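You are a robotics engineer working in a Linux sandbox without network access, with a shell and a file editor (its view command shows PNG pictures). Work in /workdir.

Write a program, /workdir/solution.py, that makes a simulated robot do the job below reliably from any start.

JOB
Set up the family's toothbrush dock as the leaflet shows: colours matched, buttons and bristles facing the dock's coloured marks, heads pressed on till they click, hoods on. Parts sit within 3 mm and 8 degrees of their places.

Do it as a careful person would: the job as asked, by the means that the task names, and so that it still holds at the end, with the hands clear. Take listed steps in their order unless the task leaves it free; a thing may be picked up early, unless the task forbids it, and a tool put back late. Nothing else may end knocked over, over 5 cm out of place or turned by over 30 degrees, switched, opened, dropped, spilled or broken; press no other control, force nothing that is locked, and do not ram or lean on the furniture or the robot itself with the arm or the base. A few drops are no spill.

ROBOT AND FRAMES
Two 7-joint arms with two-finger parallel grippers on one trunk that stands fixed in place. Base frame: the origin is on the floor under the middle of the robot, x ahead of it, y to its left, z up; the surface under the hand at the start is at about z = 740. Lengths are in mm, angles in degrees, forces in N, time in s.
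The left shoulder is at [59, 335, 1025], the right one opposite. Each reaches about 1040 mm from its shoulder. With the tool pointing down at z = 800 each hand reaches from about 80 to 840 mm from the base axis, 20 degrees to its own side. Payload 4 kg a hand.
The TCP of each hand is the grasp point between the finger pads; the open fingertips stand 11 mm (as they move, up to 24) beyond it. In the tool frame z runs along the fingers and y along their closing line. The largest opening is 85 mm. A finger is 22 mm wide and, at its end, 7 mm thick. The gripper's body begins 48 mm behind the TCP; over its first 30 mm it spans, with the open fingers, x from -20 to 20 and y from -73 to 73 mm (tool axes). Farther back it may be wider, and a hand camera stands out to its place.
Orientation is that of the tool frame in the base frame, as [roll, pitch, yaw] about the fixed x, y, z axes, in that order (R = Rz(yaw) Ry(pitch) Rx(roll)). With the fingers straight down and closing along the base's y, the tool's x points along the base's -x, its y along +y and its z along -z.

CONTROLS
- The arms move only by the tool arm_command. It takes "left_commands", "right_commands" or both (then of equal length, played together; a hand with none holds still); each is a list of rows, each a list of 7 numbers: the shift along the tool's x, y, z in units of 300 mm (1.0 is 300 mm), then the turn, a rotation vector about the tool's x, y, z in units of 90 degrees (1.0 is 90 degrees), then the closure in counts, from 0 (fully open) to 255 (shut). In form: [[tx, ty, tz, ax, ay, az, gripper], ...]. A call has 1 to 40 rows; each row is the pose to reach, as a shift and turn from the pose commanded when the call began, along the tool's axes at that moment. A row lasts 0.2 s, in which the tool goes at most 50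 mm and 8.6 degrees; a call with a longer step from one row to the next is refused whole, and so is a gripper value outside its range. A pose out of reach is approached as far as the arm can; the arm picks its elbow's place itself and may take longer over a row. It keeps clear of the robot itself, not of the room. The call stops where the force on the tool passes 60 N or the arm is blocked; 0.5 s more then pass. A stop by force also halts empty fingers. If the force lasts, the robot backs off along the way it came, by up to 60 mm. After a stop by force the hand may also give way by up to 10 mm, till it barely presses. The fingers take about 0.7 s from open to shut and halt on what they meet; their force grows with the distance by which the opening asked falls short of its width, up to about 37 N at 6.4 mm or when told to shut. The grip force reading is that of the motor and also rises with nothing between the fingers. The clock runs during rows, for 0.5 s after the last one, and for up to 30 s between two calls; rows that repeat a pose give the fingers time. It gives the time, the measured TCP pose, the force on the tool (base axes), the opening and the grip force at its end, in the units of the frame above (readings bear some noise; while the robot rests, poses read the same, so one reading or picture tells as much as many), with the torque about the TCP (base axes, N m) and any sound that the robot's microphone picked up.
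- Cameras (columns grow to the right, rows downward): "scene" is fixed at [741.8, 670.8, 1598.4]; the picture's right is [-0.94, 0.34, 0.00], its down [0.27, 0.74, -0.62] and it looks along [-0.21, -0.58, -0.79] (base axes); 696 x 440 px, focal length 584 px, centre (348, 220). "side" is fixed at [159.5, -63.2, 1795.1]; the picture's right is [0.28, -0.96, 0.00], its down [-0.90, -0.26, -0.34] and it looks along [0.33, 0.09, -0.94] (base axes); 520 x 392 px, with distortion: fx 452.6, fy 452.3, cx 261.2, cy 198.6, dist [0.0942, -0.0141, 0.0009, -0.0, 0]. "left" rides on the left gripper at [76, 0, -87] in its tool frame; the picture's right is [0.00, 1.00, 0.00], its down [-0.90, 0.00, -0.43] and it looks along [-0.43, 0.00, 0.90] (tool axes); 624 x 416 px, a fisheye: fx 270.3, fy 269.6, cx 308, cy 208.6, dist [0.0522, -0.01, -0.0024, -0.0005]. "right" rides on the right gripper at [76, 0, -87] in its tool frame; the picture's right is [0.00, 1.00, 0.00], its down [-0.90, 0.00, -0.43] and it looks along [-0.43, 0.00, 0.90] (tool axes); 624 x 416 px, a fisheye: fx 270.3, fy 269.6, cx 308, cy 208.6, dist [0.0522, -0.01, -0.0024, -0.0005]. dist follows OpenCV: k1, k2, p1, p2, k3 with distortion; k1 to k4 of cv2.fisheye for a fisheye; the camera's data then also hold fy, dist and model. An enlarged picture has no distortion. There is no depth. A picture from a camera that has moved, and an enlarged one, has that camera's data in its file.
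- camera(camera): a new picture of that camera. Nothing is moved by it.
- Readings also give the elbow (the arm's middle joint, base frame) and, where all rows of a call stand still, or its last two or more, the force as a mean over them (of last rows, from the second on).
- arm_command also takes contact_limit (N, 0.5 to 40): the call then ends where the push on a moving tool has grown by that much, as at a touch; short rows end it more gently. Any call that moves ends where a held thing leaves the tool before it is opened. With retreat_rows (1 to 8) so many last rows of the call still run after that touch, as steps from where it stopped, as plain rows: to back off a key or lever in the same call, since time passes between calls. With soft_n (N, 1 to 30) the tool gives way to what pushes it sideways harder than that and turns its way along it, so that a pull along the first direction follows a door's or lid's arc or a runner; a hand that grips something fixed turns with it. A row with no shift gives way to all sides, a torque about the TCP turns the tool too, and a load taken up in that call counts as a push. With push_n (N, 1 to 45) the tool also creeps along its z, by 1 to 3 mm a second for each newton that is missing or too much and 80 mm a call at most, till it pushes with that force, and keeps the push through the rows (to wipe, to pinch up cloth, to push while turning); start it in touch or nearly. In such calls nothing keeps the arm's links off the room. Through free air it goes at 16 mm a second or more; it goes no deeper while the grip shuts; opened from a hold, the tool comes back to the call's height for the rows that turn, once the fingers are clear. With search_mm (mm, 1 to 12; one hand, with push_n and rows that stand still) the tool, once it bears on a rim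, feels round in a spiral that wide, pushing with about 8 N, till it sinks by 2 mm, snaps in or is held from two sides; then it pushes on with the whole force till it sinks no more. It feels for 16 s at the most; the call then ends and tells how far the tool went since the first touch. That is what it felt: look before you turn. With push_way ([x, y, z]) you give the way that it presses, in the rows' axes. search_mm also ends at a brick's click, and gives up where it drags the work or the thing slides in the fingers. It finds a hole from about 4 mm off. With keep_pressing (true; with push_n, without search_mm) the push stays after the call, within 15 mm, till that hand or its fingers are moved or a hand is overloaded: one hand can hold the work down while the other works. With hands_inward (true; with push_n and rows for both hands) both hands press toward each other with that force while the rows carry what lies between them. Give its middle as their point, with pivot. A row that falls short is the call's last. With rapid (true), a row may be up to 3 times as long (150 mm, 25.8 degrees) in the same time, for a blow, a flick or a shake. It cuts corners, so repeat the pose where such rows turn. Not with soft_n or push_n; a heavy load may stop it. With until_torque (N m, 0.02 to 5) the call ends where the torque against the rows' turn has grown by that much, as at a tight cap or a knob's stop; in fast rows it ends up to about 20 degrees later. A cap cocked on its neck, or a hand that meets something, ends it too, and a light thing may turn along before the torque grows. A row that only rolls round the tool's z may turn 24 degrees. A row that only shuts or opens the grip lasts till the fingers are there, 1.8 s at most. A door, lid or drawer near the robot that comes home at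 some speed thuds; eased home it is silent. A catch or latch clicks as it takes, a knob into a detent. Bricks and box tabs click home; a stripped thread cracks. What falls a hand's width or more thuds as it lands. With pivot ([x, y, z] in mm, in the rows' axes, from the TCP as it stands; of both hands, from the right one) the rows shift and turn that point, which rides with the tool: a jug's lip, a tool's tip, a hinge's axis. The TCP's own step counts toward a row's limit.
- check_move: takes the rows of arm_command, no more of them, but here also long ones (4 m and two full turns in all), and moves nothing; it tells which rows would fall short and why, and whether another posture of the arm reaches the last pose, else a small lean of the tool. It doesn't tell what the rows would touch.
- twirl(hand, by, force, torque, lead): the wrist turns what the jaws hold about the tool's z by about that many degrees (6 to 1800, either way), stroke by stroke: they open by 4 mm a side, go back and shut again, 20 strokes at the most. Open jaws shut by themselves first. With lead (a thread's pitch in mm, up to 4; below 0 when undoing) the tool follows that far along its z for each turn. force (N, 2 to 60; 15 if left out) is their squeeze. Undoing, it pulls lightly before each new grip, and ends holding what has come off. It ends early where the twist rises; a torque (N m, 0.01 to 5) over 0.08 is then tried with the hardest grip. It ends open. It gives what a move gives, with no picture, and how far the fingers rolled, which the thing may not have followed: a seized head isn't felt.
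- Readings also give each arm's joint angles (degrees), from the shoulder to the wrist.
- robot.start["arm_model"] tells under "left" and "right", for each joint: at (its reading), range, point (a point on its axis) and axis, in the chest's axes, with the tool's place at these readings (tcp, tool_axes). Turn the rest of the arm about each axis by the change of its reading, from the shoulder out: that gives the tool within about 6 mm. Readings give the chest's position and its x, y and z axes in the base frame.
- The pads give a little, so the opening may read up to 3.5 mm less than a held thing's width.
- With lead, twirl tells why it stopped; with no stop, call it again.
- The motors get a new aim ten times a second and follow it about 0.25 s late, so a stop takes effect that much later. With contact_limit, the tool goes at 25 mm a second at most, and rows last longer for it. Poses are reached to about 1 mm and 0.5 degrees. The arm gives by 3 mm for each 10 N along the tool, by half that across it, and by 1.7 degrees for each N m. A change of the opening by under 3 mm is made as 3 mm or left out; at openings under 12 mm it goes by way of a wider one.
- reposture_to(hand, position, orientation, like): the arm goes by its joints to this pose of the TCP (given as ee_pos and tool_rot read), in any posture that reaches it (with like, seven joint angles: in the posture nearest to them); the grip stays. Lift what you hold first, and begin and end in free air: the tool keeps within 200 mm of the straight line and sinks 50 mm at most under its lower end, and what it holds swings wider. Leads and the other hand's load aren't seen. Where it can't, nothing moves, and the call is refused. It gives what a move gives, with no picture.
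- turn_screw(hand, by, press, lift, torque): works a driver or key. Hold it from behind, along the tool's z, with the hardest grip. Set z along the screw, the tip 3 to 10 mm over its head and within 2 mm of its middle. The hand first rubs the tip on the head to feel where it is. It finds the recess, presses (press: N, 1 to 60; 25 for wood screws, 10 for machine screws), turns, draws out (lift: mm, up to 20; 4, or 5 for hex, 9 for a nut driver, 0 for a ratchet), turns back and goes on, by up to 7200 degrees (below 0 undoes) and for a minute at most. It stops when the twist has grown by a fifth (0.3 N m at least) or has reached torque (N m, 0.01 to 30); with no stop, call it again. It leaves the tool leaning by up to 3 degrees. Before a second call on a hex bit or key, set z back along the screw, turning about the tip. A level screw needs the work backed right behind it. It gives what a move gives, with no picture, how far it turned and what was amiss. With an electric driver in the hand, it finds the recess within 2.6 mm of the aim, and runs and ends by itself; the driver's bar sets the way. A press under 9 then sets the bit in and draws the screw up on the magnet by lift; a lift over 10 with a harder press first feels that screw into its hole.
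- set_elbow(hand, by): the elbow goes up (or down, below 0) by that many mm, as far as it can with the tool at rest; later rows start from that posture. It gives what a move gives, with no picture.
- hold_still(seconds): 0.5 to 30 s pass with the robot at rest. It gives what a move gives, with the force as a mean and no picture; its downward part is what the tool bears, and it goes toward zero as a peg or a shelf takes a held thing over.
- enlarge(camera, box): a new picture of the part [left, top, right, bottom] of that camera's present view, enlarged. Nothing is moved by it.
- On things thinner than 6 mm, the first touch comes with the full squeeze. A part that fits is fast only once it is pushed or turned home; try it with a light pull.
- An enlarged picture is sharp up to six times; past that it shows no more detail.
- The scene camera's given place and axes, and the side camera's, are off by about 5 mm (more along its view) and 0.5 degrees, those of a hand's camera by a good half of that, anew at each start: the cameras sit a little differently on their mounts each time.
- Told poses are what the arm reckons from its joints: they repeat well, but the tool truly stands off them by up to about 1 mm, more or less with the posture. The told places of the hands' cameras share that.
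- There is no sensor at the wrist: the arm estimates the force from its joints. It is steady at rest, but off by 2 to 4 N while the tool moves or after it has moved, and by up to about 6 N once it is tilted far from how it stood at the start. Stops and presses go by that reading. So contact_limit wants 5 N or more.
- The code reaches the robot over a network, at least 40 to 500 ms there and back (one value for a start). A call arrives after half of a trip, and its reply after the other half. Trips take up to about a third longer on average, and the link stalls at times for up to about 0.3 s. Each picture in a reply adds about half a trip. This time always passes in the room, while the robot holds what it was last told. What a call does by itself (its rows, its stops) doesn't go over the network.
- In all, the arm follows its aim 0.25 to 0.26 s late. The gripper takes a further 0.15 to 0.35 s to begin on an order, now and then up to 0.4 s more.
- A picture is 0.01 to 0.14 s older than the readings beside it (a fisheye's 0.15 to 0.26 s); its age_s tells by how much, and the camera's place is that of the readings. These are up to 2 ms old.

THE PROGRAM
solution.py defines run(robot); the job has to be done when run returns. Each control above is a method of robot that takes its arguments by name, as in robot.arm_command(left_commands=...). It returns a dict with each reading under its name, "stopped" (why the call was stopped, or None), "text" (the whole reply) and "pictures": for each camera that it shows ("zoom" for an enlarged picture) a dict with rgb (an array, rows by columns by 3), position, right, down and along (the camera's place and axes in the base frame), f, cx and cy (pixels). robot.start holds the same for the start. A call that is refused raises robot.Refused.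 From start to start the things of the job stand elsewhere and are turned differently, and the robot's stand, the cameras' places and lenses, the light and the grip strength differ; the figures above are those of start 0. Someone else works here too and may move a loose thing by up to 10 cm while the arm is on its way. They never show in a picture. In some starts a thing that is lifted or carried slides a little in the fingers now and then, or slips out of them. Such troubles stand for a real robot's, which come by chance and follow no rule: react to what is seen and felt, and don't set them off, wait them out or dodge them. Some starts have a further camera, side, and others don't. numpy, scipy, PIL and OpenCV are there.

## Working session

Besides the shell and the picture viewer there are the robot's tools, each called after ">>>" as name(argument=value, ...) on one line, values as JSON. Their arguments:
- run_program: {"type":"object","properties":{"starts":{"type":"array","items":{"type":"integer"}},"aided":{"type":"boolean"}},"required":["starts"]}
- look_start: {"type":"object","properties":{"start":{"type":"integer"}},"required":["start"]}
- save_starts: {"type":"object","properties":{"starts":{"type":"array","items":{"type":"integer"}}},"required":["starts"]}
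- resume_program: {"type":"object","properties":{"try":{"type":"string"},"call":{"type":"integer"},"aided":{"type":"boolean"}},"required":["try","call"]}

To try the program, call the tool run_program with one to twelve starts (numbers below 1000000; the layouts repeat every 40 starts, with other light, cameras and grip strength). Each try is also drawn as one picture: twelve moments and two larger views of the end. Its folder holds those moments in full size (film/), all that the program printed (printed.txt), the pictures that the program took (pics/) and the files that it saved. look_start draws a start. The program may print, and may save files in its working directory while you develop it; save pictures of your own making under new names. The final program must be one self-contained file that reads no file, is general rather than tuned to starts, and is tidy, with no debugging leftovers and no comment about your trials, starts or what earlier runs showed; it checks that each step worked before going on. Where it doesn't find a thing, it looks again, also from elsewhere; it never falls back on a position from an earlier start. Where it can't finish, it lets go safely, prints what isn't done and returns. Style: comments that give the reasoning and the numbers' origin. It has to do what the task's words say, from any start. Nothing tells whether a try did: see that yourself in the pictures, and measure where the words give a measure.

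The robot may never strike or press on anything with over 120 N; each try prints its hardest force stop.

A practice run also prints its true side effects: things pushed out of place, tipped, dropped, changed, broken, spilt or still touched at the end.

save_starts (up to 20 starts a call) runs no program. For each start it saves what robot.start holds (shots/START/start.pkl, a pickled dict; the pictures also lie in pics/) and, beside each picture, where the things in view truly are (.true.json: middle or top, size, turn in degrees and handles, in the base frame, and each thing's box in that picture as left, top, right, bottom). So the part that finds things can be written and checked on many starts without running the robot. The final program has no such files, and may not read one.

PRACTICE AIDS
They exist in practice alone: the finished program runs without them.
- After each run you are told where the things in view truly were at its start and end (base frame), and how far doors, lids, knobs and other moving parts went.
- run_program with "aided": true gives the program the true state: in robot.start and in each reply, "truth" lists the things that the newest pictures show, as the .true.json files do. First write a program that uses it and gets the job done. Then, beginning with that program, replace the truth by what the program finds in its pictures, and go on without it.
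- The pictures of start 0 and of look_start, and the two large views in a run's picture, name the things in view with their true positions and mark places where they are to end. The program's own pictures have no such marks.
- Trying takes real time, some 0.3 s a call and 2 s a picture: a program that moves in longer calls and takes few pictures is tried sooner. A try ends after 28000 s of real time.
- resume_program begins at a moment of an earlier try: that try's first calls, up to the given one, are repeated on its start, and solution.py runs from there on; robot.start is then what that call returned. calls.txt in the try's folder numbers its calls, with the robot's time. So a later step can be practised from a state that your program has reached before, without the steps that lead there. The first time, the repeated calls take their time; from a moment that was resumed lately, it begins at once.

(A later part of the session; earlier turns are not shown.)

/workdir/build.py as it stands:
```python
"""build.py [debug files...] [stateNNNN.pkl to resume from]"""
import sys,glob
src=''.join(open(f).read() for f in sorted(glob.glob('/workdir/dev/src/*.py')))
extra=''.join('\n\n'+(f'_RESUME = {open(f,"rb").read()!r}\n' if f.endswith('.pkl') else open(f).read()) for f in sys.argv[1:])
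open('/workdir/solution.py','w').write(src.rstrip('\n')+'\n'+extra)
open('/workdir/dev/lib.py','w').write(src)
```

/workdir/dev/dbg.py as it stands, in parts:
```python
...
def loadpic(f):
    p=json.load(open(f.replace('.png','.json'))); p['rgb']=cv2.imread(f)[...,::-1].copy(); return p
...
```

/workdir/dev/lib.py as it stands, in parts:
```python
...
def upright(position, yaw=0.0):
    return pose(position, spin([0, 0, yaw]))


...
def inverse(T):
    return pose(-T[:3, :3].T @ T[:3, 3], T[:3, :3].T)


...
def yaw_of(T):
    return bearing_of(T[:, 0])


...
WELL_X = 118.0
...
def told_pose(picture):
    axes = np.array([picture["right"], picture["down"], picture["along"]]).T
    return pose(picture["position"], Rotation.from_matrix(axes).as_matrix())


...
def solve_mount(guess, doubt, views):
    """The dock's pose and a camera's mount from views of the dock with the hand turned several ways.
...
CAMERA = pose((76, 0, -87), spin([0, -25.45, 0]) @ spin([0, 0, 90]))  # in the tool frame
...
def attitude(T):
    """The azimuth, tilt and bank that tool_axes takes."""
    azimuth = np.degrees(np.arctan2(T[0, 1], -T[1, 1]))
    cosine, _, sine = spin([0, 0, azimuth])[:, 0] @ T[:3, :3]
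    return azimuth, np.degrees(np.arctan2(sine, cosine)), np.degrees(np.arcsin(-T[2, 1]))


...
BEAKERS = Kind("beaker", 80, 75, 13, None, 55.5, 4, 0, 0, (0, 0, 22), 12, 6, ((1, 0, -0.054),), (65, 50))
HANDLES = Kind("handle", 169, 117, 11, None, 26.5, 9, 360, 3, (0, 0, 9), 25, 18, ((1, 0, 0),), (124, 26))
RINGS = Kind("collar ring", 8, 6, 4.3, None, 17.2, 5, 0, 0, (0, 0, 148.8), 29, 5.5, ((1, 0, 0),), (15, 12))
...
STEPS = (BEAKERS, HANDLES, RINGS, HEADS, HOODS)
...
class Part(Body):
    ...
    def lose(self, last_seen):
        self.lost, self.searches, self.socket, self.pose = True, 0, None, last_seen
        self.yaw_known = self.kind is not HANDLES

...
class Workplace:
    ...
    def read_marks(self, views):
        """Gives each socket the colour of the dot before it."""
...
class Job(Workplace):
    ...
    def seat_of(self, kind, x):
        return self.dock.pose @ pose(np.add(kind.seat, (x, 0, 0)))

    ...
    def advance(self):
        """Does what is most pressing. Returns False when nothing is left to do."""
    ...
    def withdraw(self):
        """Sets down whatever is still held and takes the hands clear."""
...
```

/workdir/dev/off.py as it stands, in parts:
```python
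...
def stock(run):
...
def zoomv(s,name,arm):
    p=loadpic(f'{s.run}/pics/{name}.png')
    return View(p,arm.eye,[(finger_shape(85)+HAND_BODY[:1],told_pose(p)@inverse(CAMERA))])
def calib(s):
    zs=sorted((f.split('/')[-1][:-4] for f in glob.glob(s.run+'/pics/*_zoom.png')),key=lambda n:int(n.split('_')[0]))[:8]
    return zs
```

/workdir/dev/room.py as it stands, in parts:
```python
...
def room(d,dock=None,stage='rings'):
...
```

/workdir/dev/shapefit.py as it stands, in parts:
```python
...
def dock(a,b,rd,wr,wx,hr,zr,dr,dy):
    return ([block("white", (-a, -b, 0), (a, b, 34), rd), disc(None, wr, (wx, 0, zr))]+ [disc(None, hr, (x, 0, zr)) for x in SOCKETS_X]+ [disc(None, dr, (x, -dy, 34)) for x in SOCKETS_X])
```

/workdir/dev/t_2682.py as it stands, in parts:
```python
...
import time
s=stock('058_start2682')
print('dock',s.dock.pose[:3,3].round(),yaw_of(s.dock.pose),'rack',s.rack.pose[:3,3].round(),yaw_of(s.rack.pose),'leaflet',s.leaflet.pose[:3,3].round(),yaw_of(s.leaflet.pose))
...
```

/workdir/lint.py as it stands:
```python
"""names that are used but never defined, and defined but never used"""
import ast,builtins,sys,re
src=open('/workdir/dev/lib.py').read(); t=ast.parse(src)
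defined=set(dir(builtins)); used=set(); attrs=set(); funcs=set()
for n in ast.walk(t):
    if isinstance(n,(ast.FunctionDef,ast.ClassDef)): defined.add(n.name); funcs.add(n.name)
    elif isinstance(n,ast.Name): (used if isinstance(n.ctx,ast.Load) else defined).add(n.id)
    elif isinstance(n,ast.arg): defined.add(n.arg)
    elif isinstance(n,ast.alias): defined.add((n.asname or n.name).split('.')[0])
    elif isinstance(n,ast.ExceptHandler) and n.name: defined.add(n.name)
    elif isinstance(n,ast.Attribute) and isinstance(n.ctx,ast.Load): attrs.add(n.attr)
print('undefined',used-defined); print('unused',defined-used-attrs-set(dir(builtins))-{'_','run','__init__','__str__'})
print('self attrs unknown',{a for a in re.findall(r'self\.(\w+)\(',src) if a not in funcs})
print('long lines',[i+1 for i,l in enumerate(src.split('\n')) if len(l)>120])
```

```bash
cd /workdir/dev && cat > mk59.py <<'EOF'
from off import *
s=stock('058_start2682')
zs=calib(s); D=upright((631,-14,740),-83); out={}
# which arm: the wrist's side of the picture's tool
for n in zs:
    p=loadpic(f'{s.run}/pics/{n}.png'); T=told_pose(p)@inverse(CAMERA); print(n,np.round(attitude(T)))
first=s.arms[0] if attitude(told_pose(loadpic(f'{s.run}/pics/{zs[0]}.png'))@inverse(CAMERA))[0]>0 else s.arms[1]
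order=[first]+[a for a in s.arms if a is not first]; views=[]
for a,names,doubt in zip(order,(zs[:4],zs[4:]),(8,1)):
    v=[zoomv(s,n,a) for n in names]; D,a.eye.mount=solve_mount(D,doubt,v); D=upright((*D[:2,3],740),yaw_of(D)); views+=v
    print(a.side,D[:3,3],yaw_of(D),a.eye.mount[:3,3])
s.dock.pose=D; s.read_marks(views); print(s.colours)
for p in s.parts:
    if p.kind is BEAKERS: x=WELL_X
    elif p.kind is HANDLES or (p.kind is RINGS and p.colour!='yellow'): x=[k for k,v in s.colours.items() if v==p.colour][0]
    else: continue
    p.pose=s.seat_of(p.kind,x); p.socket=x; p.checked=True; p.yaw_known=True
[p for p in s.parts if p.kind is RINGS and p.colour=='yellow'][0].lose(upright((700,80,800)))
d = dict(arms=[(a.eye.mount, a.eye.table_tint, a.shift, a.commanded, 85) for a in s.arms], table=np.packbits(s.room.table), colours=s.colours,
         fixed=[(b.pose, b.lost) for b in (s.dock, s.rack, s.leaflet)],
         parts=[(STEPS.index(p.kind), p.colour, p.pose, {k: v for k, v in vars(p).items() if isinstance(v, (bool, float, int, type(None), np.floating)) and k != 'colour'}) for p in s.parts])
pickle.dump(d,open('state2682.pkl','wb'))
EOF
python3 mk59.py; cat > hook59.py <<'EOF'
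def _HOOK(s):
    ring=[p for p in s.parts if p.kind is RINGS and p.colour=='yellow'][0]
    for _ in range(25):
        try: s.advance()
        except Setback as e: print(e)
        if ring.checked: break
    print('ring checked', ring.checked)
    s.withdraw()
EOF
cd .. && python3 build.py dev/debug.py dev/state2682.pkl dev/hook59.py
```

```text
042_zoom [60. 15. -0.]
046_zoom [ 0. 40. -0.]
050_zoom [-60.   0.   0.]
056_zoom [150. -10.  -0.]
063_zoom [-60.  15.  -0.]
067_zoom [-0. 40.  0.]
070_zoom [60.  0.  0.]
076_zoom [-150.  -10.   -0.]
right [630.59 -14.52 740.  ] -83.11326263099832 [-1.55 -2.37  3.33]
left [631.3  -14.28 740.  ] -83.25980707392944 [ 1.22 -1.87  0.76]
{-135.0: 'teal', -75.0: 'pink', -15.0: 'yellow', 45.0: 'red'}
```

>>> resume_program(try="058_start2682", call=402)

```text
start 2682: the program ran to its end; ended at 1032 s after 96 calls; force stops 0; side effects: none; picture: runs/060_start2682/film.png
truly, at the start (base frame, mm): toothbrush dock middle [631.0, -14.0, 757.0], turned -83.0 degrees; rinsing beaker middle [637.0, -401.0, 780.0], turned -147.0 degrees; teal toothbrush handle middle [690.0, 324.0, 825.0], turned -105.0 degrees; teal collar ring middle [533.0, -85.0, 744.0], turned -49.0 degrees; bristle hood middle [535.0, 126.0, 754.0], turned -39.0 degrees; pink toothbrush handle middle [481.0, 346.0, 825.0], turned -126.0 degrees; pink collar ring middle [779.0, 119.0, 744.0], turned -23.0 degrees; bristle hood middle [490.0, -449.0, 754.0], turned -67.0 degrees; yellow toothbrush handle middle [759.0, 235.0, 825.0], turned -39.0 degrees; yellow collar ring middle [763.0, 69.0, 744.0], turned -87.0 degrees; bristle hood middle [546.0, -468.0, 754.0], turned 154.0 degrees; red toothbrush handle middle [547.0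, 273.0, 825.0], turned -101.0 degrees; red collar ring middle [508.0, 202.0, 744.0], turned -111.0 degrees; bristle hood middle [498.0, -43.0, 754.0], turned -49.0 degrees; toothbrush head middle [507.0, -237.0, 793.0], turned -80.0 degrees; toothbrush head middle [516.0, -287.0, 793.0], turned -80.0 degrees
truly, at the end (base frame, mm): toothbrush dock middle [631.0, -14.0, 757.0], turned -83.0 degrees; rinsing beaker middle [644.0, -131.0, 802.0], turned 107.0 degrees; teal toothbrush handle middle [616.0, 120.0, 834.0], turned -86.0 degrees; teal collar ring middle [615.0, 121.0, 893.0], turned -132.0 degrees; bristle hood middle [535.0, 126.0, 754.0], turned -39.0 degrees; pink toothbrush handle middle [622.0, 60.0, 834.0], turned -83.0 degrees; pink collar ring middle [623.0, 61.0, 893.0], turned -91.0 degrees; bristle hood middle [490.0, -449.0, 754.0], turned -67.0 degrees; yellow toothbrush handle middle [629.0, 1.0, 834.0], turned -84.0 degrees; yellow collar ring middle [629.0, 0.0, 893.0], turned 116.0 degrees; bristle hood middle [546.0, -468.0, 754.0], turned 154.0 degrees; red toothbrush handle middle [637.0, -58.0, 834.0], turned -83.0 degrees; red collar ring middle [637.0, -58.0, 893.0], turned -75.0 degrees; bristle hood middle [498.0, -43.0, 754.0], turned -49.0 degrees; toothbrush head middle [507.0, -237.0, 793.0], turned -80.0 degrees; toothbrush head middle [516.0, -287.0, 793.0], turned -80.0 degrees
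ring checked True
```

```bash
cd /workdir && ./sm 060_start2682; grep -n -A14 "DRAG" runs/060_start2682/log.txt | cut -c1-170 | head -40; python3 build.py && python3 lint.py && md5sum solution.py && tail -8 solution.py
```

```text
== 060_start2682
 suspects [(0.94, [674, 85, 740]), (0.2, [494, -221, 756])]
 FOUND yellow collar ring (671.3 86.6 747.1 y-7.9 l87.7)
 DRAG yellow collar ring n64 [675.1 86. 747.3] [ 9.6 17.9 16.4] #23
 suspects [(0.99, [595, 240, 740]), (0.15, [533, -248, 756]), (0.12, [556, -413, 740])]
 FOUND yellow collar ring (591.3 239.8 748.2 y1.1 l88.6)
 SETDOWN (596 240 751.4 y-105.6 l0) #60
END calls 94
END calls 94 real 153
19:  DRAG yellow collar ring lost=False n64 [675.1  86.  747.3] [ 9.6 17.9 16.4] call 23
20-      #26 l pinch (684.4 88.9 815.4 az-0 t-6 b-10) e[-0.  -0.6  0.5] w22.4 F[ 1.9  0.9 -0.4] J[  8  67 -25  41  12  77 -22]
21-      #27 l pinch (684.2 89.1 769.5 az-0 t-6 b-10) e[-0.2 -0.4 -0.4] w22.4 F[ 0.8  0.6 -0.6] J[  8  70 -24  43  12  72 -21]
22-      #28 l grip (684.5 89.3 769.9 az-0 t-6 b-10) e w17.2 F[ 0.6  1.  -0.7] J[  8  70 -24  42  12  73 -21]
23-      #30 l pinch (604.9 242.9 790.2 az0 t-6 b-10) e[-0.4 -0.6  0.3] w17.2 F[ 0.4  1.2 -0.1] J[-10  55 -26  75  12  58 -13]
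24-      #31 l lower (605.0 243.0 770.0 az0 t-6 b-10) e[0.1 0.1 0.5] w17.2 F[-0.1  1.7  2.6] J[-10  57 -26  76  12  56 -13]
25-      #32 l grip (605.0 243.0 770.0 az0 t-6 b-10) e w26.9 F[0.2 1.4 1.3] J[-10  57 -26  76  12  56 -13]
26-      #33 l let_go (604.6 243.5 794.7 az0 t-6 b-10) e[-0.4  0.5 -0.1] w26.9 F[1.1 1.  0.7] J[-11  55 -27  75  13  59 -14]
27-FIND yellow collar ring (591.8 240.2 747.2 y-7.4 l87.6) call 33 real 63
28-      #35 l look_from (437.0 214.2 934.9 az30 t15 b-0) e[-0.8 -0.6 -1.4] w85.2 F[0.4 1.  1.4] J[ 18  14 -10 115  22  44 -73]
29-      #38 l look_from (581.1 298.7 953.1 az30 t-0 b-0) e[0.1 1.3 0.1] w85.2 F[ 0.6  1.2 -0.5] J[ -4  34 -13  78   7  69 -39]
30-      #41 l look_from (581.1 106.2 952.5 az30 t0 b0) e[ 0.1 -0.7 -0.5] w85.2 F[-0.9  1.3 -0.3] J[ 16  40 -13  67   9  74 -59]
31-  suspects [(0.99, [595.0, 240.0, 740.0]), (0.15, [533.0, -248.0, 756.0]), (0.12, [556.0, -413.0, 740.0])] lost: ['yellow collar ring']
32-      #44 l look_from (459.6 196.0 856.5 az60 t15 b-0) e[0.2 0.4 0.2] w85.2 F[ 0.5  2.  -0.1] J[  32   29    4  110   20   43 -104]
33-      #47 l look_from (611.9 269.3 873.0 az60 t-0 b0) e[0.1 0.2 0. ] w85.2 F[0.5 2.1 0.4] J[  2  42  -7  77   5  61 -70]
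undefined set()
unused set()
self attrs unknown set()
long lines []
4a9d8852c3a8577334ab77f6112c5e83  solution.py
            print("The dock is set up.")


def run(robot):
    job = Job(robot)
    job.work()
    job.withdraw()
    job.report()
```

View /workdir/runs/060_start2682/film.png

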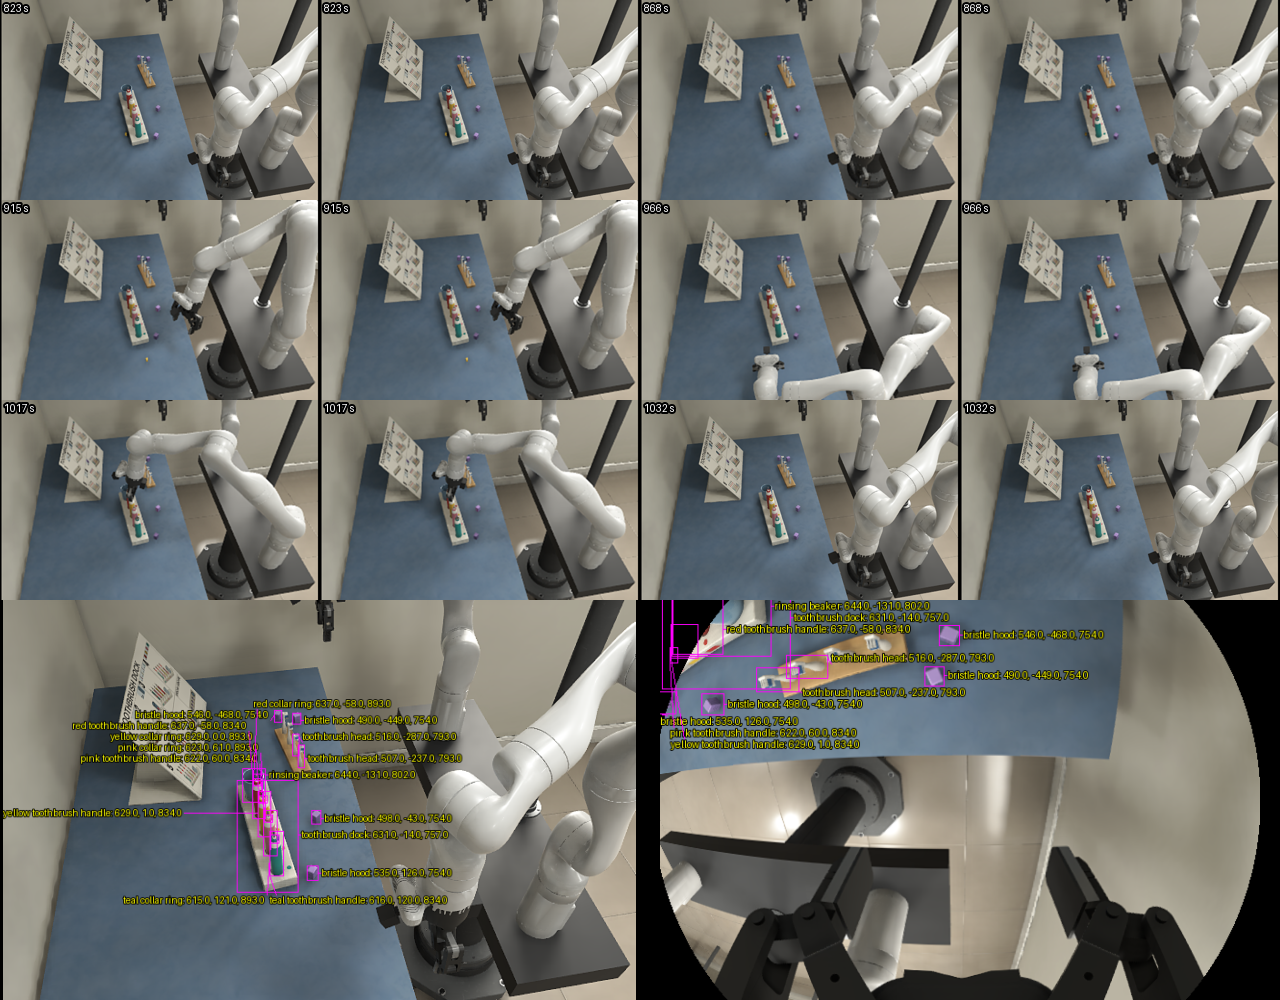

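```bash
cd /workdir && cp solution.py bak/solution_061.py && rm -rf bak/src_061 && cp -r dev/src bak/src_061; ls -d runs/*start3[0-9][0-9][0-9] 2>/dev/null; grep -n "pickle\|open(\|_HOOK\|debug" solution.py
```

```text
(no output)
```

>>> run_program(starts=[3001,3045,3090,3133,3177,3220,3265,3309,3352,3396,3439,3451])

```text
start 3001: the program ran to its end; ended at 1226 s after 687 calls; force stops 0; side effects: none; picture: runs/061_start3001/film.png
truly, at the start (base frame, mm): toothbrush dock middle [636.0, -258.0, 757.0], turned 82.0 degrees; rinsing beaker middle [465.0, -502.0, 780.0], turned -174.0 degrees; teal toothbrush handle middle [684.0, 327.0, 825.0], turned -52.0 degrees; teal collar ring middle [467.0, 129.0, 744.0], turned -80.0 degrees; bristle hood middle [591.0, 73.0, 754.0], turned -60.0 degrees; pink toothbrush handle middle [426.0, 325.0, 825.0], turned -136.0 degrees; pink collar ring middle [342.0, -101.0, 744.0], turned 64.0 degrees; bristle hood middle [533.0, 117.0, 754.0], turned -8.0 degrees; yellow toothbrush handle middle [683.0, 133.0, 825.0], turned -6.0 degrees; yellow collar ring middle [601.0, -2.0, 744.0], turned 16.0 degrees; bristle hood middle [552.0, 6.0, 754.0], turned -96.0 degrees; red toothbrush handle middle [459.0, 260.0, 825.0], turned -80.0 degrees; red collar ring middle [529.0, -130.0, 744.0], turned -154.0 degrees; bristle hood middle [415.0, -155.0, 754.0], turned 63.0 degrees; toothbrush head middle [504.0, -274.0, 793.0], turned -98.0 degrees; toothbrush head middle [497.0, -324.0, 793.0], turned -98.0 degrees
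truly, at the end (base frame, mm): toothbrush dock middle [636.0, -258.0, 757.0], turned 82.0 degrees; rinsing beaker middle [653.0, -140.0, 802.0], turned 57.0 degrees; teal toothbrush handle middle [617.0, -392.0, 833.0], turned 82.0 degrees; teal collar ring middle [617.0, -392.0, 893.0], turned -14.0 degrees; bristle hood middle [630.0, -333.0, 961.0], turned -100.0 degrees; pink toothbrush handle middle [625.0, -332.0, 833.0], turned 81.0 degrees; pink collar ring middle [625.0, -333.0, 893.0], turned -170.0 degrees; bristle hood middle [647.0, -214.0, 961.0], turned -99.0 degrees; yellow toothbrush handle middle [633.0, -273.0, 833.0], turned 82.0 degrees; yellow collar ring middle [633.0, -273.0, 893.0], turned 97.0 degrees; bristle hood middle [638.0, -274.0, 961.0], turned -99.0 degrees; red toothbrush handle middle [643.0, -213.0, 833.0], turned 81.0 degrees; red collar ring middle [643.0, -213.0, 893.0], turned 46.0 degrees; bristle hood middle [622.0, -393.0, 961.0], turned 82.0 degrees; toothbrush head middle [619.0, -392.0, 935.0], turned 82.0 degrees; toothbrush head middle [628.0, -333.0, 935.0], turned 80.0 degrees
Setback: the beaker slipped out of the fingers.
The dock is set up.

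start 3045: the program ran to its end; ended at 1320 s after 636 calls; force stops 0; side effects: none; picture: runs/061_start3045/film.png
truly, at the start (base frame, mm): toothbrush dock middle [668.0, 136.0, 757.0], turned 10.0 degrees; rinsing beaker middle [645.0, 6.0, 780.0], turned 144.0 degrees; teal toothbrush handle middle [664.0, 423.0, 825.0], turned -44.0 degrees; teal collar ring middle [459.0, -65.0, 744.0], turned 118.0 degrees; bristle hood middle [439.0, 214.0, 754.0], turned 70.0 degrees; pink toothbrush handle middle [421.0, 317.0, 825.0], turned -144.0 degrees; pink collar ring middle [752.0, 8.0, 744.0], turned -18.0 degrees; bristle hood middle [510.0, -340.0, 754.0], turned -127.0 degrees; yellow toothbrush handle middle [545.0, 267.0, 825.0], turned -60.0 degrees; yellow collar ring middle [493.0, 237.0, 744.0], turned 177.0 degrees; bristle hood middle [519.0, 13.0, 754.0], turned 150.0 degrees; red toothbrush handle middle [610.0, 272.0, 825.0], turned -80.0 degrees; red collar ring middle [514.0, 361.0, 744.0], turned 88.0 degrees; bristle hood middle [448.0, 86.0, 754.0], turned 6.0 degrees; toothbrush head middle [543.0, -115.0, 793.0], turned -57.0 degrees; toothbrush head middle [570.0, -157.0, 793.0], turned -57.0 degrees
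truly, at the end (base frame, mm): toothbrush dock middle [668.0, 136.0, 757.0], turned 10.0 degrees; rinsing beaker middle [784.0, 157.0, 802.0], turned 124.0 degrees; teal toothbrush handle middle [535.0, 113.0, 833.0], turned 10.0 degrees; teal collar ring middle [535.0, 113.0, 893.0], turned 127.0 degrees; bristle hood middle [713.0, 140.0, 961.0], turned -171.0 degrees; pink toothbrush handle middle [594.0, 123.0, 833.0], turned 11.0 degrees; pink collar ring middle [593.0, 123.0, 893.0], turned 6.0 degrees; bristle hood middle [536.0, 108.0, 961.0], turned -169.0 degrees; yellow toothbrush handle middle [653.0, 134.0, 833.0], turned 10.0 degrees; yellow collar ring middle [653.0, 134.0, 893.0], turned -142.0 degrees; bristle hood middle [654.0, 129.0, 961.0], turned 10.0 degrees; red toothbrush handle middle [712.0, 144.0, 833.0], turned 10.0 degrees; red collar ring middle [712.0, 144.0, 893.0], turned -37.0 degrees; bristle hood middle [595.0, 119.0, 961.0], turned 11.0 degrees; toothbrush head middle [713.0, 142.0, 935.0], turned 9.0 degrees; toothbrush head middle [653.0, 131.0, 935.0], turned 10.0 degrees
The dock is set up.

start 3090: the program ran to its end; ended at 1438 s after 654 calls; force stops 0; side effects: none; picture: runs/061_start3090/film.png
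truly, at the start (base frame, mm): toothbrush dock middle [678.0, 203.0, 757.0], turned 38.0 degrees; rinsing beaker middle [716.0, -107.0, 780.0], turned -6.0 degrees; teal toothbrush handle middle [761.0, 434.0, 825.0], turned -70.0 degrees; teal collar ring middle [658.0, -49.0, 744.0], turned 144.0 degrees; bristle hood middle [586.0, -56.0, 754.0], turned 51.0 degrees; pink toothbrush handle middle [590.0, 511.0, 825.0], turned -110.0 degrees; pink collar ring middle [709.0, 19.0, 744.0], turned 155.0 degrees; bristle hood middle [598.0, -95.0, 754.0], turned 81.0 degrees; yellow toothbrush handle middle [694.0, 375.0, 825.0], turned -12.0 degrees; yellow collar ring middle [448.0, 498.0, 744.0], turned 71.0 degrees; bristle hood middle [545.0, 24.0, 754.0], turned 165.0 degrees; red toothbrush handle middle [433.0, 290.0, 825.0], turned -109.0 degrees; red collar ring middle [468.0, 341.0, 744.0], turned -73.0 degrees; bristle hood middle [516.0, -324.0, 754.0], turned -59.0 degrees; toothbrush head middle [453.0, -51.0, 793.0], turned -73.0 degrees; toothbrush head middle [468.0, -99.0, 793.0], turned -73.0 degrees
truly, at the end (base frame, mm): toothbrush dock middle [678.0, 203.0, 757.0], turned 38.0 degrees; rinsing beaker middle [772.0, 275.0, 802.0], turned 76.0 degrees; teal toothbrush handle middle [571.0, 121.0, 833.0], turned 37.0 degrees; teal collar ring middle [571.0, 121.0, 893.0], turned 91.0 degrees; bristle hood middle [669.0, 191.0, 961.0], turned 38.0 degrees; pink toothbrush handle middle [619.0, 158.0, 833.0], turned 37.0 degrees; pink collar ring middle [619.0, 158.0, 893.0], turned -168.0 degrees; bristle hood middle [622.0, 154.0, 961.0], turned 39.0 degrees; yellow toothbrush handle middle [665.0, 194.0, 833.0], turned 38.0 degrees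; yellow collar ring middle [666.0, 194.0, 893.0], turned -101.0 degrees; bristle hood middle [717.0, 227.0, 961.0], turned 38.0 degrees; red toothbrush handle middle [713.0, 231.0, 833.0], turned 39.0 degrees; red collar ring middle [713.0, 231.0, 893.0], turned 9.0 degrees; bristle hood middle [573.0, 117.0, 961.0], turned 38.0 degrees; toothbrush head middle [715.0, 229.0, 935.0], turned 38.0 degrees; toothbrush head middle [667.0, 192.0, 935.0], turned 38.0 degrees
Setback: the hood isn't where it was.
The dock is set up.

start 3133: the program ran to its end; ended at 1220 s after 682 calls; force stops 0; side effects: none; picture: runs/061_start3133/film.png
truly, at the start (base frame, mm): toothbrush dock middle [781.0, 74.0, 757.0], turned 7.0 degrees; rinsing beaker middle [723.0, -359.0, 780.0], turned -116.0 degrees; teal toothbrush handle middle [740.0, 373.0, 825.0], turned -72.0 degrees; teal collar ring middle [410.0, 346.0, 744.0], turned 15.0 degrees; bristle hood middle [724.0, -124.0, 754.0], turned -103.0 degrees; pink toothbrush handle middle [473.0, 328.0, 825.0], turned -124.0 degrees; pink collar ring middle [639.0, -65.0, 744.0], turned 8.0 degrees; bristle hood middle [498.0, -35.0, 754.0], turned 156.0 degrees; yellow toothbrush handle middle [725.0, 246.0, 825.0], turned -52.0 degrees; yellow collar ring middle [519.0, 190.0, 744.0], turned -34.0 degrees; bristle hood middle [641.0, -106.0, 754.0], turned -70.0 degrees; red toothbrush handle middle [610.0, 339.0, 825.0], turned -87.0 degrees; red collar ring middle [562.0, 210.0, 744.0], turned 36.0 degrees; bristle hood middle [527.0, 5.0, 754.0], turned -173.0 degrees; toothbrush head middle [463.0, -193.0, 793.0], turned -102.0 degrees; toothbrush head middle [453.0, -242.0, 793.0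], turned -102.0 degrees
truly, at the end (base frame, mm): toothbrush dock middle [781.0, 74.0, 757.0], turned 7.0 degrees; rinsing beaker middle [898.0, 88.0, 802.0], turned -19.0 degrees; teal toothbrush handle middle [647.0, 58.0, 833.0], turned 6.0 degrees; teal collar ring middle [647.0, 58.0, 893.0], turned -114.0 degrees; bristle hood middle [827.0, 74.0, 961.0], turned -174.0 degrees; pink toothbrush handle middle [706.0, 65.0, 833.0], turned 8.0 degrees; pink collar ring middle [706.0, 65.0, 893.0], turned -59.0 degrees; bristle hood middle [707.0, 62.0, 961.0], turned -172.0 degrees; yellow toothbrush handle middle [766.0, 72.0, 833.0], turned 7.0 degrees; yellow collar ring middle [766.0, 71.0, 893.0], turned -116.0 degrees; bristle hood middle [767.0, 67.0, 961.0], turned -172.0 degrees; red toothbrush handle middle [826.0, 79.0, 833.0], turned 7.0 degrees; red collar ring middle [826.0, 79.0, 893.0], turned 87.0 degrees; bristle hood middle [647.0, 53.0, 961.0], turned -174.0 degrees; toothbrush head middle [826.0, 76.0, 935.0], turned 5.0 degrees; toothbrush head middle [766.0, 69.0, 935.0], turned 8.0 degrees
The dock is set up.

start 3177: the program ran to its end; ended at 1264 s after 639 calls; force stops 0; side effects: none; picture: runs/061_start3177/film.png
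truly, at the start (base frame, mm): toothbrush dock middle [523.0, 147.0, 757.0], turned 31.0 degrees; rinsing beaker middle [551.0, -27.0, 780.0], turned -36.0 degrees; teal toothbrush handle middle [687.0, 393.0, 825.0], turned -76.0 degrees; teal collar ring middle [593.0, 460.0, 744.0], turned -5.0 degrees; bristle hood middle [344.0, -128.0, 754.0], turned 5.0 degrees; pink toothbrush handle middle [345.0, 450.0, 825.0], turned -120.0 degrees; pink collar ring middle [415.0, -20.0, 744.0], turned -118.0 degrees; bristle hood middle [534.0, -168.0, 754.0], turned -80.0 degrees; yellow toothbrush handle middle [585.0, 372.0, 825.0], turned -24.0 degrees; yellow collar ring middle [587.0, 312.0, 744.0], turned -73.0 degrees; bristle hood middle [318.0, 106.0, 754.0], turned 63.0 degrees; red toothbrush handle middle [434.0, 347.0, 825.0], turned -69.0 degrees; red collar ring middle [492.0, 415.0, 744.0], turned 7.0 degrees; bristle hood middle [313.0, -175.0, 754.0], turned 100.0 degrees; toothbrush head middle [403.0, -111.0, 793.0], turned -79.0 degrees; toothbrush head middle [412.0, -160.0, 793.0], turned -79.0 degrees
truly, at the end (base frame, mm): toothbrush dock middle [523.0, 147.0, 757.0], turned 31.0 degrees; rinsing beaker middle [625.0, 207.0, 802.0], turned -6.0 degrees; teal toothbrush handle middle [407.0, 79.0, 833.0], turned 31.0 degrees; teal collar ring middle [407.0, 79.0, 893.0], turned 128.0 degrees; bristle hood middle [513.0, 135.0, 961.0], turned -149.0 degrees; pink toothbrush handle middle [459.0, 109.0, 833.0], turned 31.0 degrees; pink collar ring middle [459.0, 109.0, 893.0], turned 110.0 degrees; bristle hood middle [564.0, 166.0, 961.0], turned 31.0 degrees; yellow toothbrush handle middle [510.0, 140.0, 833.0], turned 30.0 degrees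; yellow collar ring middle [510.0, 140.0, 893.0], turned 106.0 degrees; bristle hood middle [461.0, 105.0, 961.0], turned 31.0 degrees; red toothbrush handle middle [561.0, 170.0, 833.0], turned 30.0 degrees; red collar ring middle [561.0, 170.0, 893.0], turned 142.0 degrees; bristle hood middle [410.0, 75.0, 961.0], turned -149.0 degrees; toothbrush head middle [563.0, 168.0, 935.0], turned 35.0 degrees; toothbrush head middle [512.0, 137.0, 935.0], turned 30.0 degrees
The dock is set up.

start 3220: the program ran to its end; ended at 1064 s after 616 calls; force stops 0; side effects: none; picture: runs/061_start3220/film.png
truly, at the start (base frame, mm): toothbrush dock middle [652.0, 38.0, 757.0], turned -86.0 degrees; rinsing beaker middle [430.0, -34.0, 780.0], turned 11.0 degrees; teal toothbrush handle middle [654.0, 511.0, 825.0], turned -88.0 degrees; teal collar ring middle [549.0, 261.0, 744.0], turned -178.0 degrees; bristle hood middle [457.0, 100.0, 754.0], turned 76.0 degrees; pink toothbrush handle middle [536.0, 512.0, 825.0], turned -112.0 degrees; pink collar ring middle [649.0, 331.0, 744.0], turned -56.0 degrees; bristle hood middle [554.0, 205.0, 754.0], turned 2.0 degrees; yellow toothbrush handle middle [605.0, 270.0, 825.0], turned -26.0 degrees; yellow collar ring middle [778.0, 68.0, 744.0], turned 179.0 degrees; bristle hood middle [416.0, 295.0, 754.0], turned -13.0 degrees; red toothbrush handle middle [470.0, 282.0, 825.0], turned -76.0 degrees; red collar ring middle [844.0, 134.0, 744.0], turned -28.0 degrees; bristle hood middle [543.0, -84.0, 754.0], turned 177.0 degrees; toothbrush head middle [537.0, -144.0, 793.0], turned -100.0 degrees; toothbrush head middle [528.0, -193.0, 793.0], turned -100.0 degrees
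truly, at the end (base frame, mm): toothbrush dock middle [652.0, 38.0, 757.0], turned -86.0 degrees; rinsing beaker middle [660.0, -80.0, 802.0], turned -45.0 degrees; teal toothbrush handle middle [642.0, 172.0, 833.0], turned -86.0 degrees; teal collar ring middle [642.0, 172.0, 893.0], turned 96.0 degrees; bristle hood middle [642.0, 113.0, 962.0], turned 96.0 degrees; pink toothbrush handle middle [647.0, 113.0, 833.0], turned -85.0 degrees; pink collar ring middle [647.0, 113.0, 893.0], turned -142.0 degrees; bristle hood middle [646.0, 53.0, 961.0], turned 95.0 degrees; yellow toothbrush handle middle [651.0, 53.0, 833.0], turned -86.0 degrees; yellow collar ring middle [651.0, 53.0, 893.0], turned 155.0 degrees; bristle hood middle [637.0, 172.0, 961.0], turned 95.0 degrees; red toothbrush handle middle [656.0, -7.0, 833.0], turned -86.0 degrees; red collar ring middle [656.0, -7.0, 893.0], turned -99.0 degrees; bristle hood middle [651.0, -7.0, 961.0], turned 94.0 degrees; toothbrush head middle [639.0, 172.0, 935.0], turned -86.0 degrees; toothbrush head middle [644.0, 113.0, 936.0], turned -85.0 degrees
The dock is set up.

start 3265: the program ran to its end; ended at 1267 s after 699 calls; force stops 0; side effects: none; picture: runs/061_start3265/film.png
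truly, at the start (base frame, mm): toothbrush dock middle [851.0, 46.0, 757.0], turned -118.0 degrees; rinsing beaker middle [592.0, -153.0, 780.0], turned 153.0 degrees; teal toothbrush handle middle [698.0, 337.0, 825.0], turned -110.0 degrees; teal collar ring middle [692.0, -139.0, 744.0], turned 140.0 degrees; bristle hood middle [608.0, -72.0, 754.0], turned 107.0 degrees; pink toothbrush handle middle [464.0, 252.0, 825.0], turned -116.0 degrees; pink collar ring middle [667.0, -36.0, 744.0], turned -170.0 degrees; bristle hood middle [517.0, -166.0, 754.0], turned -45.0 degrees; yellow toothbrush handle middle [695.0, 103.0, 825.0], turned -64.0 degrees; yellow collar ring middle [549.0, 254.0, 744.0], turned -136.0 degrees; bristle hood middle [493.0, -410.0, 754.0], turned 123.0 degrees; red toothbrush handle middle [612.0, 166.0, 825.0], turned -63.0 degrees; red collar ring middle [513.0, 23.0, 744.0], turned 1.0 degrees; bristle hood middle [667.0, -250.0, 754.0], turned 175.0 degrees; toothbrush head middle [586.0, -258.0, 793.0], turned -88.0 degrees; toothbrush head middle [588.0, -308.0, 793.0], turned -88.0 degrees
truly, at the end (base frame, mm): toothbrush dock middle [851.0, 46.0, 757.0], turned -118.0 degrees; rinsing beaker middle [796.0, -58.0, 802.0], turned 109.0 degrees; teal toothbrush handle middle [914.0, 166.0, 833.0], turned -118.0 degrees; teal collar ring middle [914.0, 166.0, 893.0], turned -172.0 degrees; bristle hood middle [910.0, 169.0, 961.0], turned 62.0 degrees; pink toothbrush handle middle [886.0, 113.0, 833.0], turned -117.0 degrees; pink collar ring middle [886.0, 113.0, 893.0], turned 164.0 degrees; bristle hood middle [827.0, 8.0, 961.0], turned 62.0 degrees; yellow toothbrush handle middle [858.0, 59.0, 833.0], turned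 -118.0 degrees; yellow collar ring middle [858.0, 59.0, 893.0], turned -57.0 degrees; bristle hood middle [854.0, 62.0, 961.0], turned 62.0 degrees; red toothbrush handle middle [831.0, 6.0, 833.0], turned -118.0 degrees; red collar ring middle [830.0, 6.0, 893.0], turned -88.0 degrees; bristle hood middle [882.0, 116.0, 961.0], turned -118.0 degrees; toothbrush head middle [828.0, 7.0, 935.0], turned -118.0 degrees; toothbrush head middle [855.0, 61.0, 935.0], turned -118.0 degrees
The dock is set up.

start 3309: the program ran to its end; ended at 1683 s after 864 calls; force stops 0; side effects: none; picture: runs/061_start3309/film.png
truly, at the start (base frame, mm): toothbrush dock middle [754.0, 97.0, 757.0], turned 178.0 degrees; rinsing beaker middle [743.0, -300.0, 780.0], turned -1.0 degrees; teal toothbrush handle middle [795.0, 410.0, 825.0], turned -95.0 degrees; teal collar ring middle [532.0, 140.0, 744.0], turned 69.0 degrees; bristle hood middle [658.0, 209.0, 754.0], turned 64.0 degrees; pink toothbrush handle middle [494.0, 288.0, 825.0], turned -159.0 degrees; pink collar ring middle [683.0, 458.0, 744.0], turned -34.0 degrees; bristle hood middle [667.0, -36.0, 754.0], turned 40.0 degrees; yellow toothbrush handle middle [664.0, 364.0, 825.0], turned -78.0 degrees; yellow collar ring middle [678.0, 266.0, 744.0], turned -176.0 degrees; bristle hood middle [537.0, -52.0, 754.0], turned -173.0 degrees; red toothbrush handle middle [543.0, 258.0, 825.0], turned -92.0 degrees; red collar ring middle [550.0, 76.0, 744.0], turned -11.0 degrees; bristle hood middle [839.0, -31.0, 754.0], turned -67.0 degrees; toothbrush head middle [619.0, -124.0, 793.0], turned -86.0 degrees; toothbrush head middle [622.0, -174.0, 793.0], turned -86.0 degrees
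truly, at the end (base frame, mm): toothbrush dock middle [754.0, 97.0, 757.0], turned 178.0 degrees; rinsing beaker middle [636.0, 100.0, 802.0], turned -2.0 degrees; teal toothbrush handle middle [889.0, 92.0, 833.0], turned 178.0 degrees; teal collar ring middle [890.0, 92.0, 893.0], turned -9.0 degrees; bristle hood middle [769.0, 100.0, 961.0], turned 179.0 degrees; pink toothbrush handle middle [830.0, 95.0, 833.0], turned 179.0 degrees; pink collar ring middle [830.0, 94.0, 893.0], turned -111.0 degrees; bristle hood middle [890.0, 96.0, 961.0], turned -3.0 degrees; yellow toothbrush handle middle [769.0, 96.0, 833.0], turned 178.0 degrees; yellow collar ring middle [770.0, 96.0, 893.0], turned 109.0 degrees; bristle hood middle [830.0, 99.0, 961.0], turned 178.0 degrees; red toothbrush handle middle [710.0, 98.0, 833.0], turned 178.0 degrees; red collar ring middle [709.0, 98.0, 893.0], turned -71.0 degrees; bristle hood middle [710.0, 102.0, 961.0], turned 177.0 degrees; toothbrush head middle [769.0, 99.0, 935.0], turned 179.0 degrees; toothbrush head middle [710.0, 100.0, 935.0], turned 177.0 degrees
Setback: the head slipped out of the fingers.
Setback: the hood slipped out of the fingers.
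The dock is set up.

start 3352: the program ran to its end; ended at 945 s after 464 calls; force stops 0; side effects: none; picture: runs/061_start3352/film.png
truly, at the start (base frame, mm): toothbrush dock middle [721.0, -91.0, 757.0], turned 84.0 degrees; rinsing beaker middle [534.0, -450.0, 780.0], turned -16.0 degrees; teal toothbrush handle middle [718.0, 273.0, 825.0], turned -89.0 degrees; teal collar ring middle [496.0, -61.0, 744.0], turned 176.0 degrees; bristle hood middle [695.0, -291.0, 754.0], turned -18.0 degrees; pink toothbrush handle middle [634.0, 334.0, 825.0], turned -164.0 degrees; pink collar ring middle [748.0, 120.0, 744.0], turned 155.0 degrees; bristle hood middle [632.0, -157.0, 754.0], turned -96.0 degrees; yellow toothbrush handle middle [542.0, 131.0, 825.0], turned -51.0 degrees; yellow collar ring middle [581.0, 380.0, 744.0], turned 152.0 degrees; bristle hood middle [600.0, -225.0, 754.0], turned -86.0 degrees; red toothbrush handle middle [622.0, 126.0, 825.0], turned -109.0 degrees; red collar ring middle [482.0, 188.0, 744.0], turned -57.0 degrees; bristle hood middle [440.0, -305.0, 754.0], turned 176.0 degrees; toothbrush head middle [617.0, -334.0, 793.0], turned -88.0 degrees; toothbrush head middle [619.0, -384.0, 793.0], turned -88.0 degrees
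truly, at the end (base frame, mm): toothbrush dock middle [721.0, -91.0, 757.0], turned 84.0 degrees; rinsing beaker middle [732.0, 27.0, 802.0], turned -6.0 degrees; teal toothbrush handle middle [707.0, -225.0, 834.0], turned 83.0 degrees; teal collar ring middle [496.0, -61.0, 744.0], turned 176.0 degrees; bristle hood middle [695.0, -291.0, 754.0], turned -18.0 degrees; pink toothbrush handle middle [468.0, -203.0, 825.0], turned 84.0 degrees; pink collar ring middle [748.0, 120.0, 744.0], turned 155.0 degrees; bristle hood middle [632.0, -157.0, 754.0], turned -96.0 degrees; yellow toothbrush handle middle [719.0, -106.0, 834.0], turned 84.0 degrees; yellow collar ring middle [581.0, 380.0, 744.0], turned 152.0 degrees; bristle hood middle [600.0, -225.0, 754.0], turned -86.0 degrees; red toothbrush handle middle [725.0, -46.0, 834.0], turned 84.0 degrees; red collar ring middle [482.0, 188.0, 744.0], turned -57.0 degrees; bristle hood middle [440.0, -305.0, 754.0], turned 176.0 degrees; toothbrush head middle [617.0, -334.0, 793.0], turned -88.0 degrees; toothbrush head middle [619.0, -384.0, 793.0], turned -88.0 degrees
Setback: the pink handle slipped out of the fingers.
Setback: the button of the pink handle wasn't seen.
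Setback: the button of the pink handle wasn't seen.
Setback: the button of the pink handle wasn't seen.
Setback: the button of the pink handle wasn't seen.
Setback: the button of the pink handle wasn't seen.
Setback: the button of the pink handle wasn't seen.
Setback: the button of the pink handle wasn't seen.
Setback: the button of the pink handle wasn't seen.
Setback: the button of the pink handle wasn't seen.
Not done: pink's handle, red's collar ring, yellow's collar ring, pink's collar ring, teal's collar ring, red's head, yellow's head, pink's head, teal's head, red's hood, yellow's hood, pink's hood, teal's hood.

start 3396: the program ran to its end; ended at 1161 s after 638 calls; force stops 0; side effects: none; picture: runs/061_start3396/film.png
truly, at the start (base frame, mm): toothbrush dock middle [786.0, 196.0, 757.0], turned -23.0 degrees; rinsing beaker middle [642.0, 16.0, 780.0], turned 55.0 degrees; teal toothbrush handle middle [685.0, 425.0, 825.0], turned -59.0 degrees; teal collar ring middle [551.0, 335.0, 744.0], turned -128.0 degrees; bristle hood middle [613.0, -96.0, 754.0], turned 98.0 degrees; pink toothbrush handle middle [564.0, 397.0, 825.0], turned -151.0 degrees; pink collar ring middle [541.0, -19.0, 744.0], turned 46.0 degrees; bristle hood middle [520.0, 52.0, 754.0], turned 68.0 degrees; yellow toothbrush handle middle [631.0, 358.0, 825.0], turned -68.0 degrees; yellow collar ring middle [477.0, -87.0, 744.0], turned 154.0 degrees; bristle hood middle [491.0, 130.0, 754.0], turned -166.0 degrees; red toothbrush handle middle [438.0, 251.0, 825.0], turned -73.0 degrees; red collar ring middle [720.0, 51.0, 744.0], turned 177.0 degrees; bristle hood middle [564.0, 91.0, 754.0], turned -163.0 degrees; toothbrush head middle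 [663.0, -214.0, 793.0], turned -97.0 degrees; toothbrush head middle [657.0, -263.0, 793.0], turned -97.0 degrees
truly, at the end (base frame, mm): toothbrush dock middle [786.0, 196.0, 757.0], turned -23.0 degrees; rinsing beaker middle [895.0, 150.0, 802.0], turned 16.0 degrees; teal toothbrush handle middle [662.0, 249.0, 833.0], turned -24.0 degrees; teal collar ring middle [662.0, 249.0, 893.0], turned -152.0 degrees; bristle hood middle [826.0, 175.0, 961.0], turned 156.0 degrees; pink toothbrush handle middle [717.0, 225.0, 833.0], turned -24.0 degrees; pink collar ring middle [717.0, 225.0, 893.0], turned 37.0 degrees; bristle hood middle [770.0, 198.0, 961.0], turned 158.0 degrees; yellow toothbrush handle middle [772.0, 202.0, 833.0], turned -24.0 degrees; yellow collar ring middle [773.0, 202.0, 893.0], turned -79.0 degrees; bristle hood middle [660.0, 245.0, 962.0], turned 157.0 degrees; red toothbrush handle middle [828.0, 179.0, 833.0], turned -24.0 degrees; red collar ring middle [828.0, 179.0, 893.0], turned 139.0 degrees; bristle hood middle [715.0, 220.0, 961.0], turned 159.0 degrees; toothbrush head middle [661.0, 246.0, 936.0], turned -23.0 degrees; toothbrush head middle [716.0, 223.0, 935.0], turned -22.0 degrees
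The dock is set up.

start 3439: the program ran to its end; ended at 1102 s after 640 calls; force stops 0; side effects: none; picture: runs/061_start3439/film.png
truly, at the start (base frame, mm): toothbrush dock middle [704.0, 121.0, 757.0], turned 7.0 degrees; rinsing beaker middle [653.0, -364.0, 780.0], turned -43.0 degrees; teal toothbrush handle middle [586.0, 362.0, 825.0], turned -83.0 degrees; teal collar ring middle [747.0, 229.0, 744.0], turned -88.0 degrees; bristle hood middle [580.0, -131.0, 754.0], turned 40.0 degrees; pink toothbrush handle middle [425.0, 318.0, 825.0], turned -119.0 degrees; pink collar ring middle [631.0, -181.0, 744.0], turned 134.0 degrees; bristle hood middle [597.0, -81.0, 754.0], turned -127.0 degrees; yellow toothbrush handle middle [621.0, 237.0, 825.0], turned -11.0 degrees; yellow collar ring middle [419.0, 121.0, 744.0], turned -156.0 degrees; bristle hood middle [425.0, -57.0, 754.0], turned 115.0 degrees; red toothbrush handle middle [605.0, 288.0, 825.0], turned -81.0 degrees; red collar ring middle [547.0, 212.0, 744.0], turned -46.0 degrees; bristle hood middle [503.0, -73.0, 754.0], turned -170.0 degrees; toothbrush head middle [550.0, -234.0, 793.0], turned -119.0 degrees; toothbrush head middle [526.0, -278.0, 793.0], turned -119.0 degrees
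truly, at the end (base frame, mm): toothbrush dock middle [704.0, 121.0, 757.0], turned 7.0 degrees; rinsing beaker middle [821.0, 135.0, 802.0], turned -67.0 degrees; teal toothbrush handle middle [569.0, 105.0, 833.0], turned 9.0 degrees; teal collar ring middle [569.0, 106.0, 893.0], turned -80.0 degrees; bristle hood middle [631.0, 108.0, 961.0], turned 7.0 degrees; pink toothbrush handle middle [630.0, 113.0, 833.0], turned 7.0 degrees; pink collar ring middle [629.0, 113.0, 893.0], turned 96.0 degrees; bristle hood middle [570.0, 101.0, 961.0], turned -172.0 degrees; yellow toothbrush handle middle [689.0, 119.0, 833.0], turned 7.0 degrees; yellow collar ring middle [689.0, 119.0, 893.0], turned 121.0 degrees; bristle hood middle [690.0, 114.0, 961.0], turned -172.0 degrees; red toothbrush handle middle [749.0, 126.0, 833.0], turned 7.0 degrees; red collar ring middle [749.0, 126.0, 893.0], turned -129.0 degrees; bristle hood middle [749.0, 121.0, 961.0], turned -176.0 degrees; toothbrush head middle [630.0, 110.0, 935.0], turned 8.0 degrees; toothbrush head middle [749.0, 123.0, 935.0], turned 5.0 degrees
The dock is set up.

start 3451: the program ran to its end; ended at 2146 s after 1026 calls; force stops 0; side effects: none; picture: runs/061_start3451/film.png
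truly, at the start (base frame, mm): toothbrush dock middle [742.0, 7.0, 757.0], turned 95.0 degrees; rinsing beaker middle [488.0, -225.0, 780.0], turned 126.0 degrees; teal toothbrush handle middle [671.0, 489.0, 825.0], turned -95.0 degrees; teal collar ring middle [538.0, 59.0, 744.0], turned 30.0 degrees; bristle hood middle [610.0, 214.0, 754.0], turned -35.0 degrees; pink toothbrush handle middle [473.0, 442.0, 825.0], turned -149.0 degrees; pink collar ring middle [620.0, 317.0, 744.0], turned -47.0 degrees; bristle hood middle [519.0, -3.0, 754.0], turned 31.0 degrees; yellow toothbrush handle middle [786.0, 365.0, 825.0], turned -79.0 degrees; yellow collar ring middle [533.0, 297.0, 744.0], turned -69.0 degrees; bristle hood middle [591.0, -13.0, 754.0], turned 140.0 degrees; red toothbrush handle middle [561.0, 378.0, 825.0], turned -65.0 degrees; red collar ring middle [496.0, 204.0, 744.0], turned -134.0 degrees; bristle hood middle [643.0, -18.0, 754.0], turned -40.0 degrees; toothbrush head middle [594.0, -157.0, 793.0], turned -80.0 degrees; toothbrush head middle [603.0, -206.0, 793.0], turned -80.0 degrees
truly, at the end (base frame, mm): toothbrush dock middle [742.0, 7.0, 757.0], turned 95.0 degrees; rinsing beaker middle [732.0, 125.0, 802.0], turned -154.0 degrees; teal toothbrush handle middle [754.0, -127.0, 833.0], turned 94.0 degrees; teal collar ring middle [754.0, -127.0, 893.0], turned -40.0 degrees; bristle hood middle [743.0, 52.0, 961.0], turned -85.0 degrees; pink toothbrush handle middle [748.0, -68.0, 833.0], turned 95.0 degrees; pink collar ring middle [749.0, -68.0, 893.0], turned -13.0 degrees; bristle hood middle [749.0, -7.0, 961.0], turned -85.0 degrees; yellow toothbrush handle middle [744.0, -8.0, 833.0], turned 95.0 degrees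; yellow collar ring middle [744.0, -8.0, 893.0], turned -154.0 degrees; bristle hood middle [753.0, -67.0, 961.0], turned 94.0 degrees; red toothbrush handle middle [738.0, 53.0, 833.0], turned 98.0 degrees; red collar ring middle [739.0, 53.0, 893.0], turned -68.0 degrees; bristle hood middle [759.0, -126.0, 961.0], turned -85.0 degrees; toothbrush head middle [741.0, 53.0, 935.0], turned 94.0 degrees; toothbrush head middle [747.0, -8.0, 935.0], turned 94.0 degrees
Setback: the head slipped out of the fingers.
Setback: the head slipped out of the fingers.
Setback: the hood slipped out of the fingers.
Setback: the hood isn't where it was.
The dock is set up.
```

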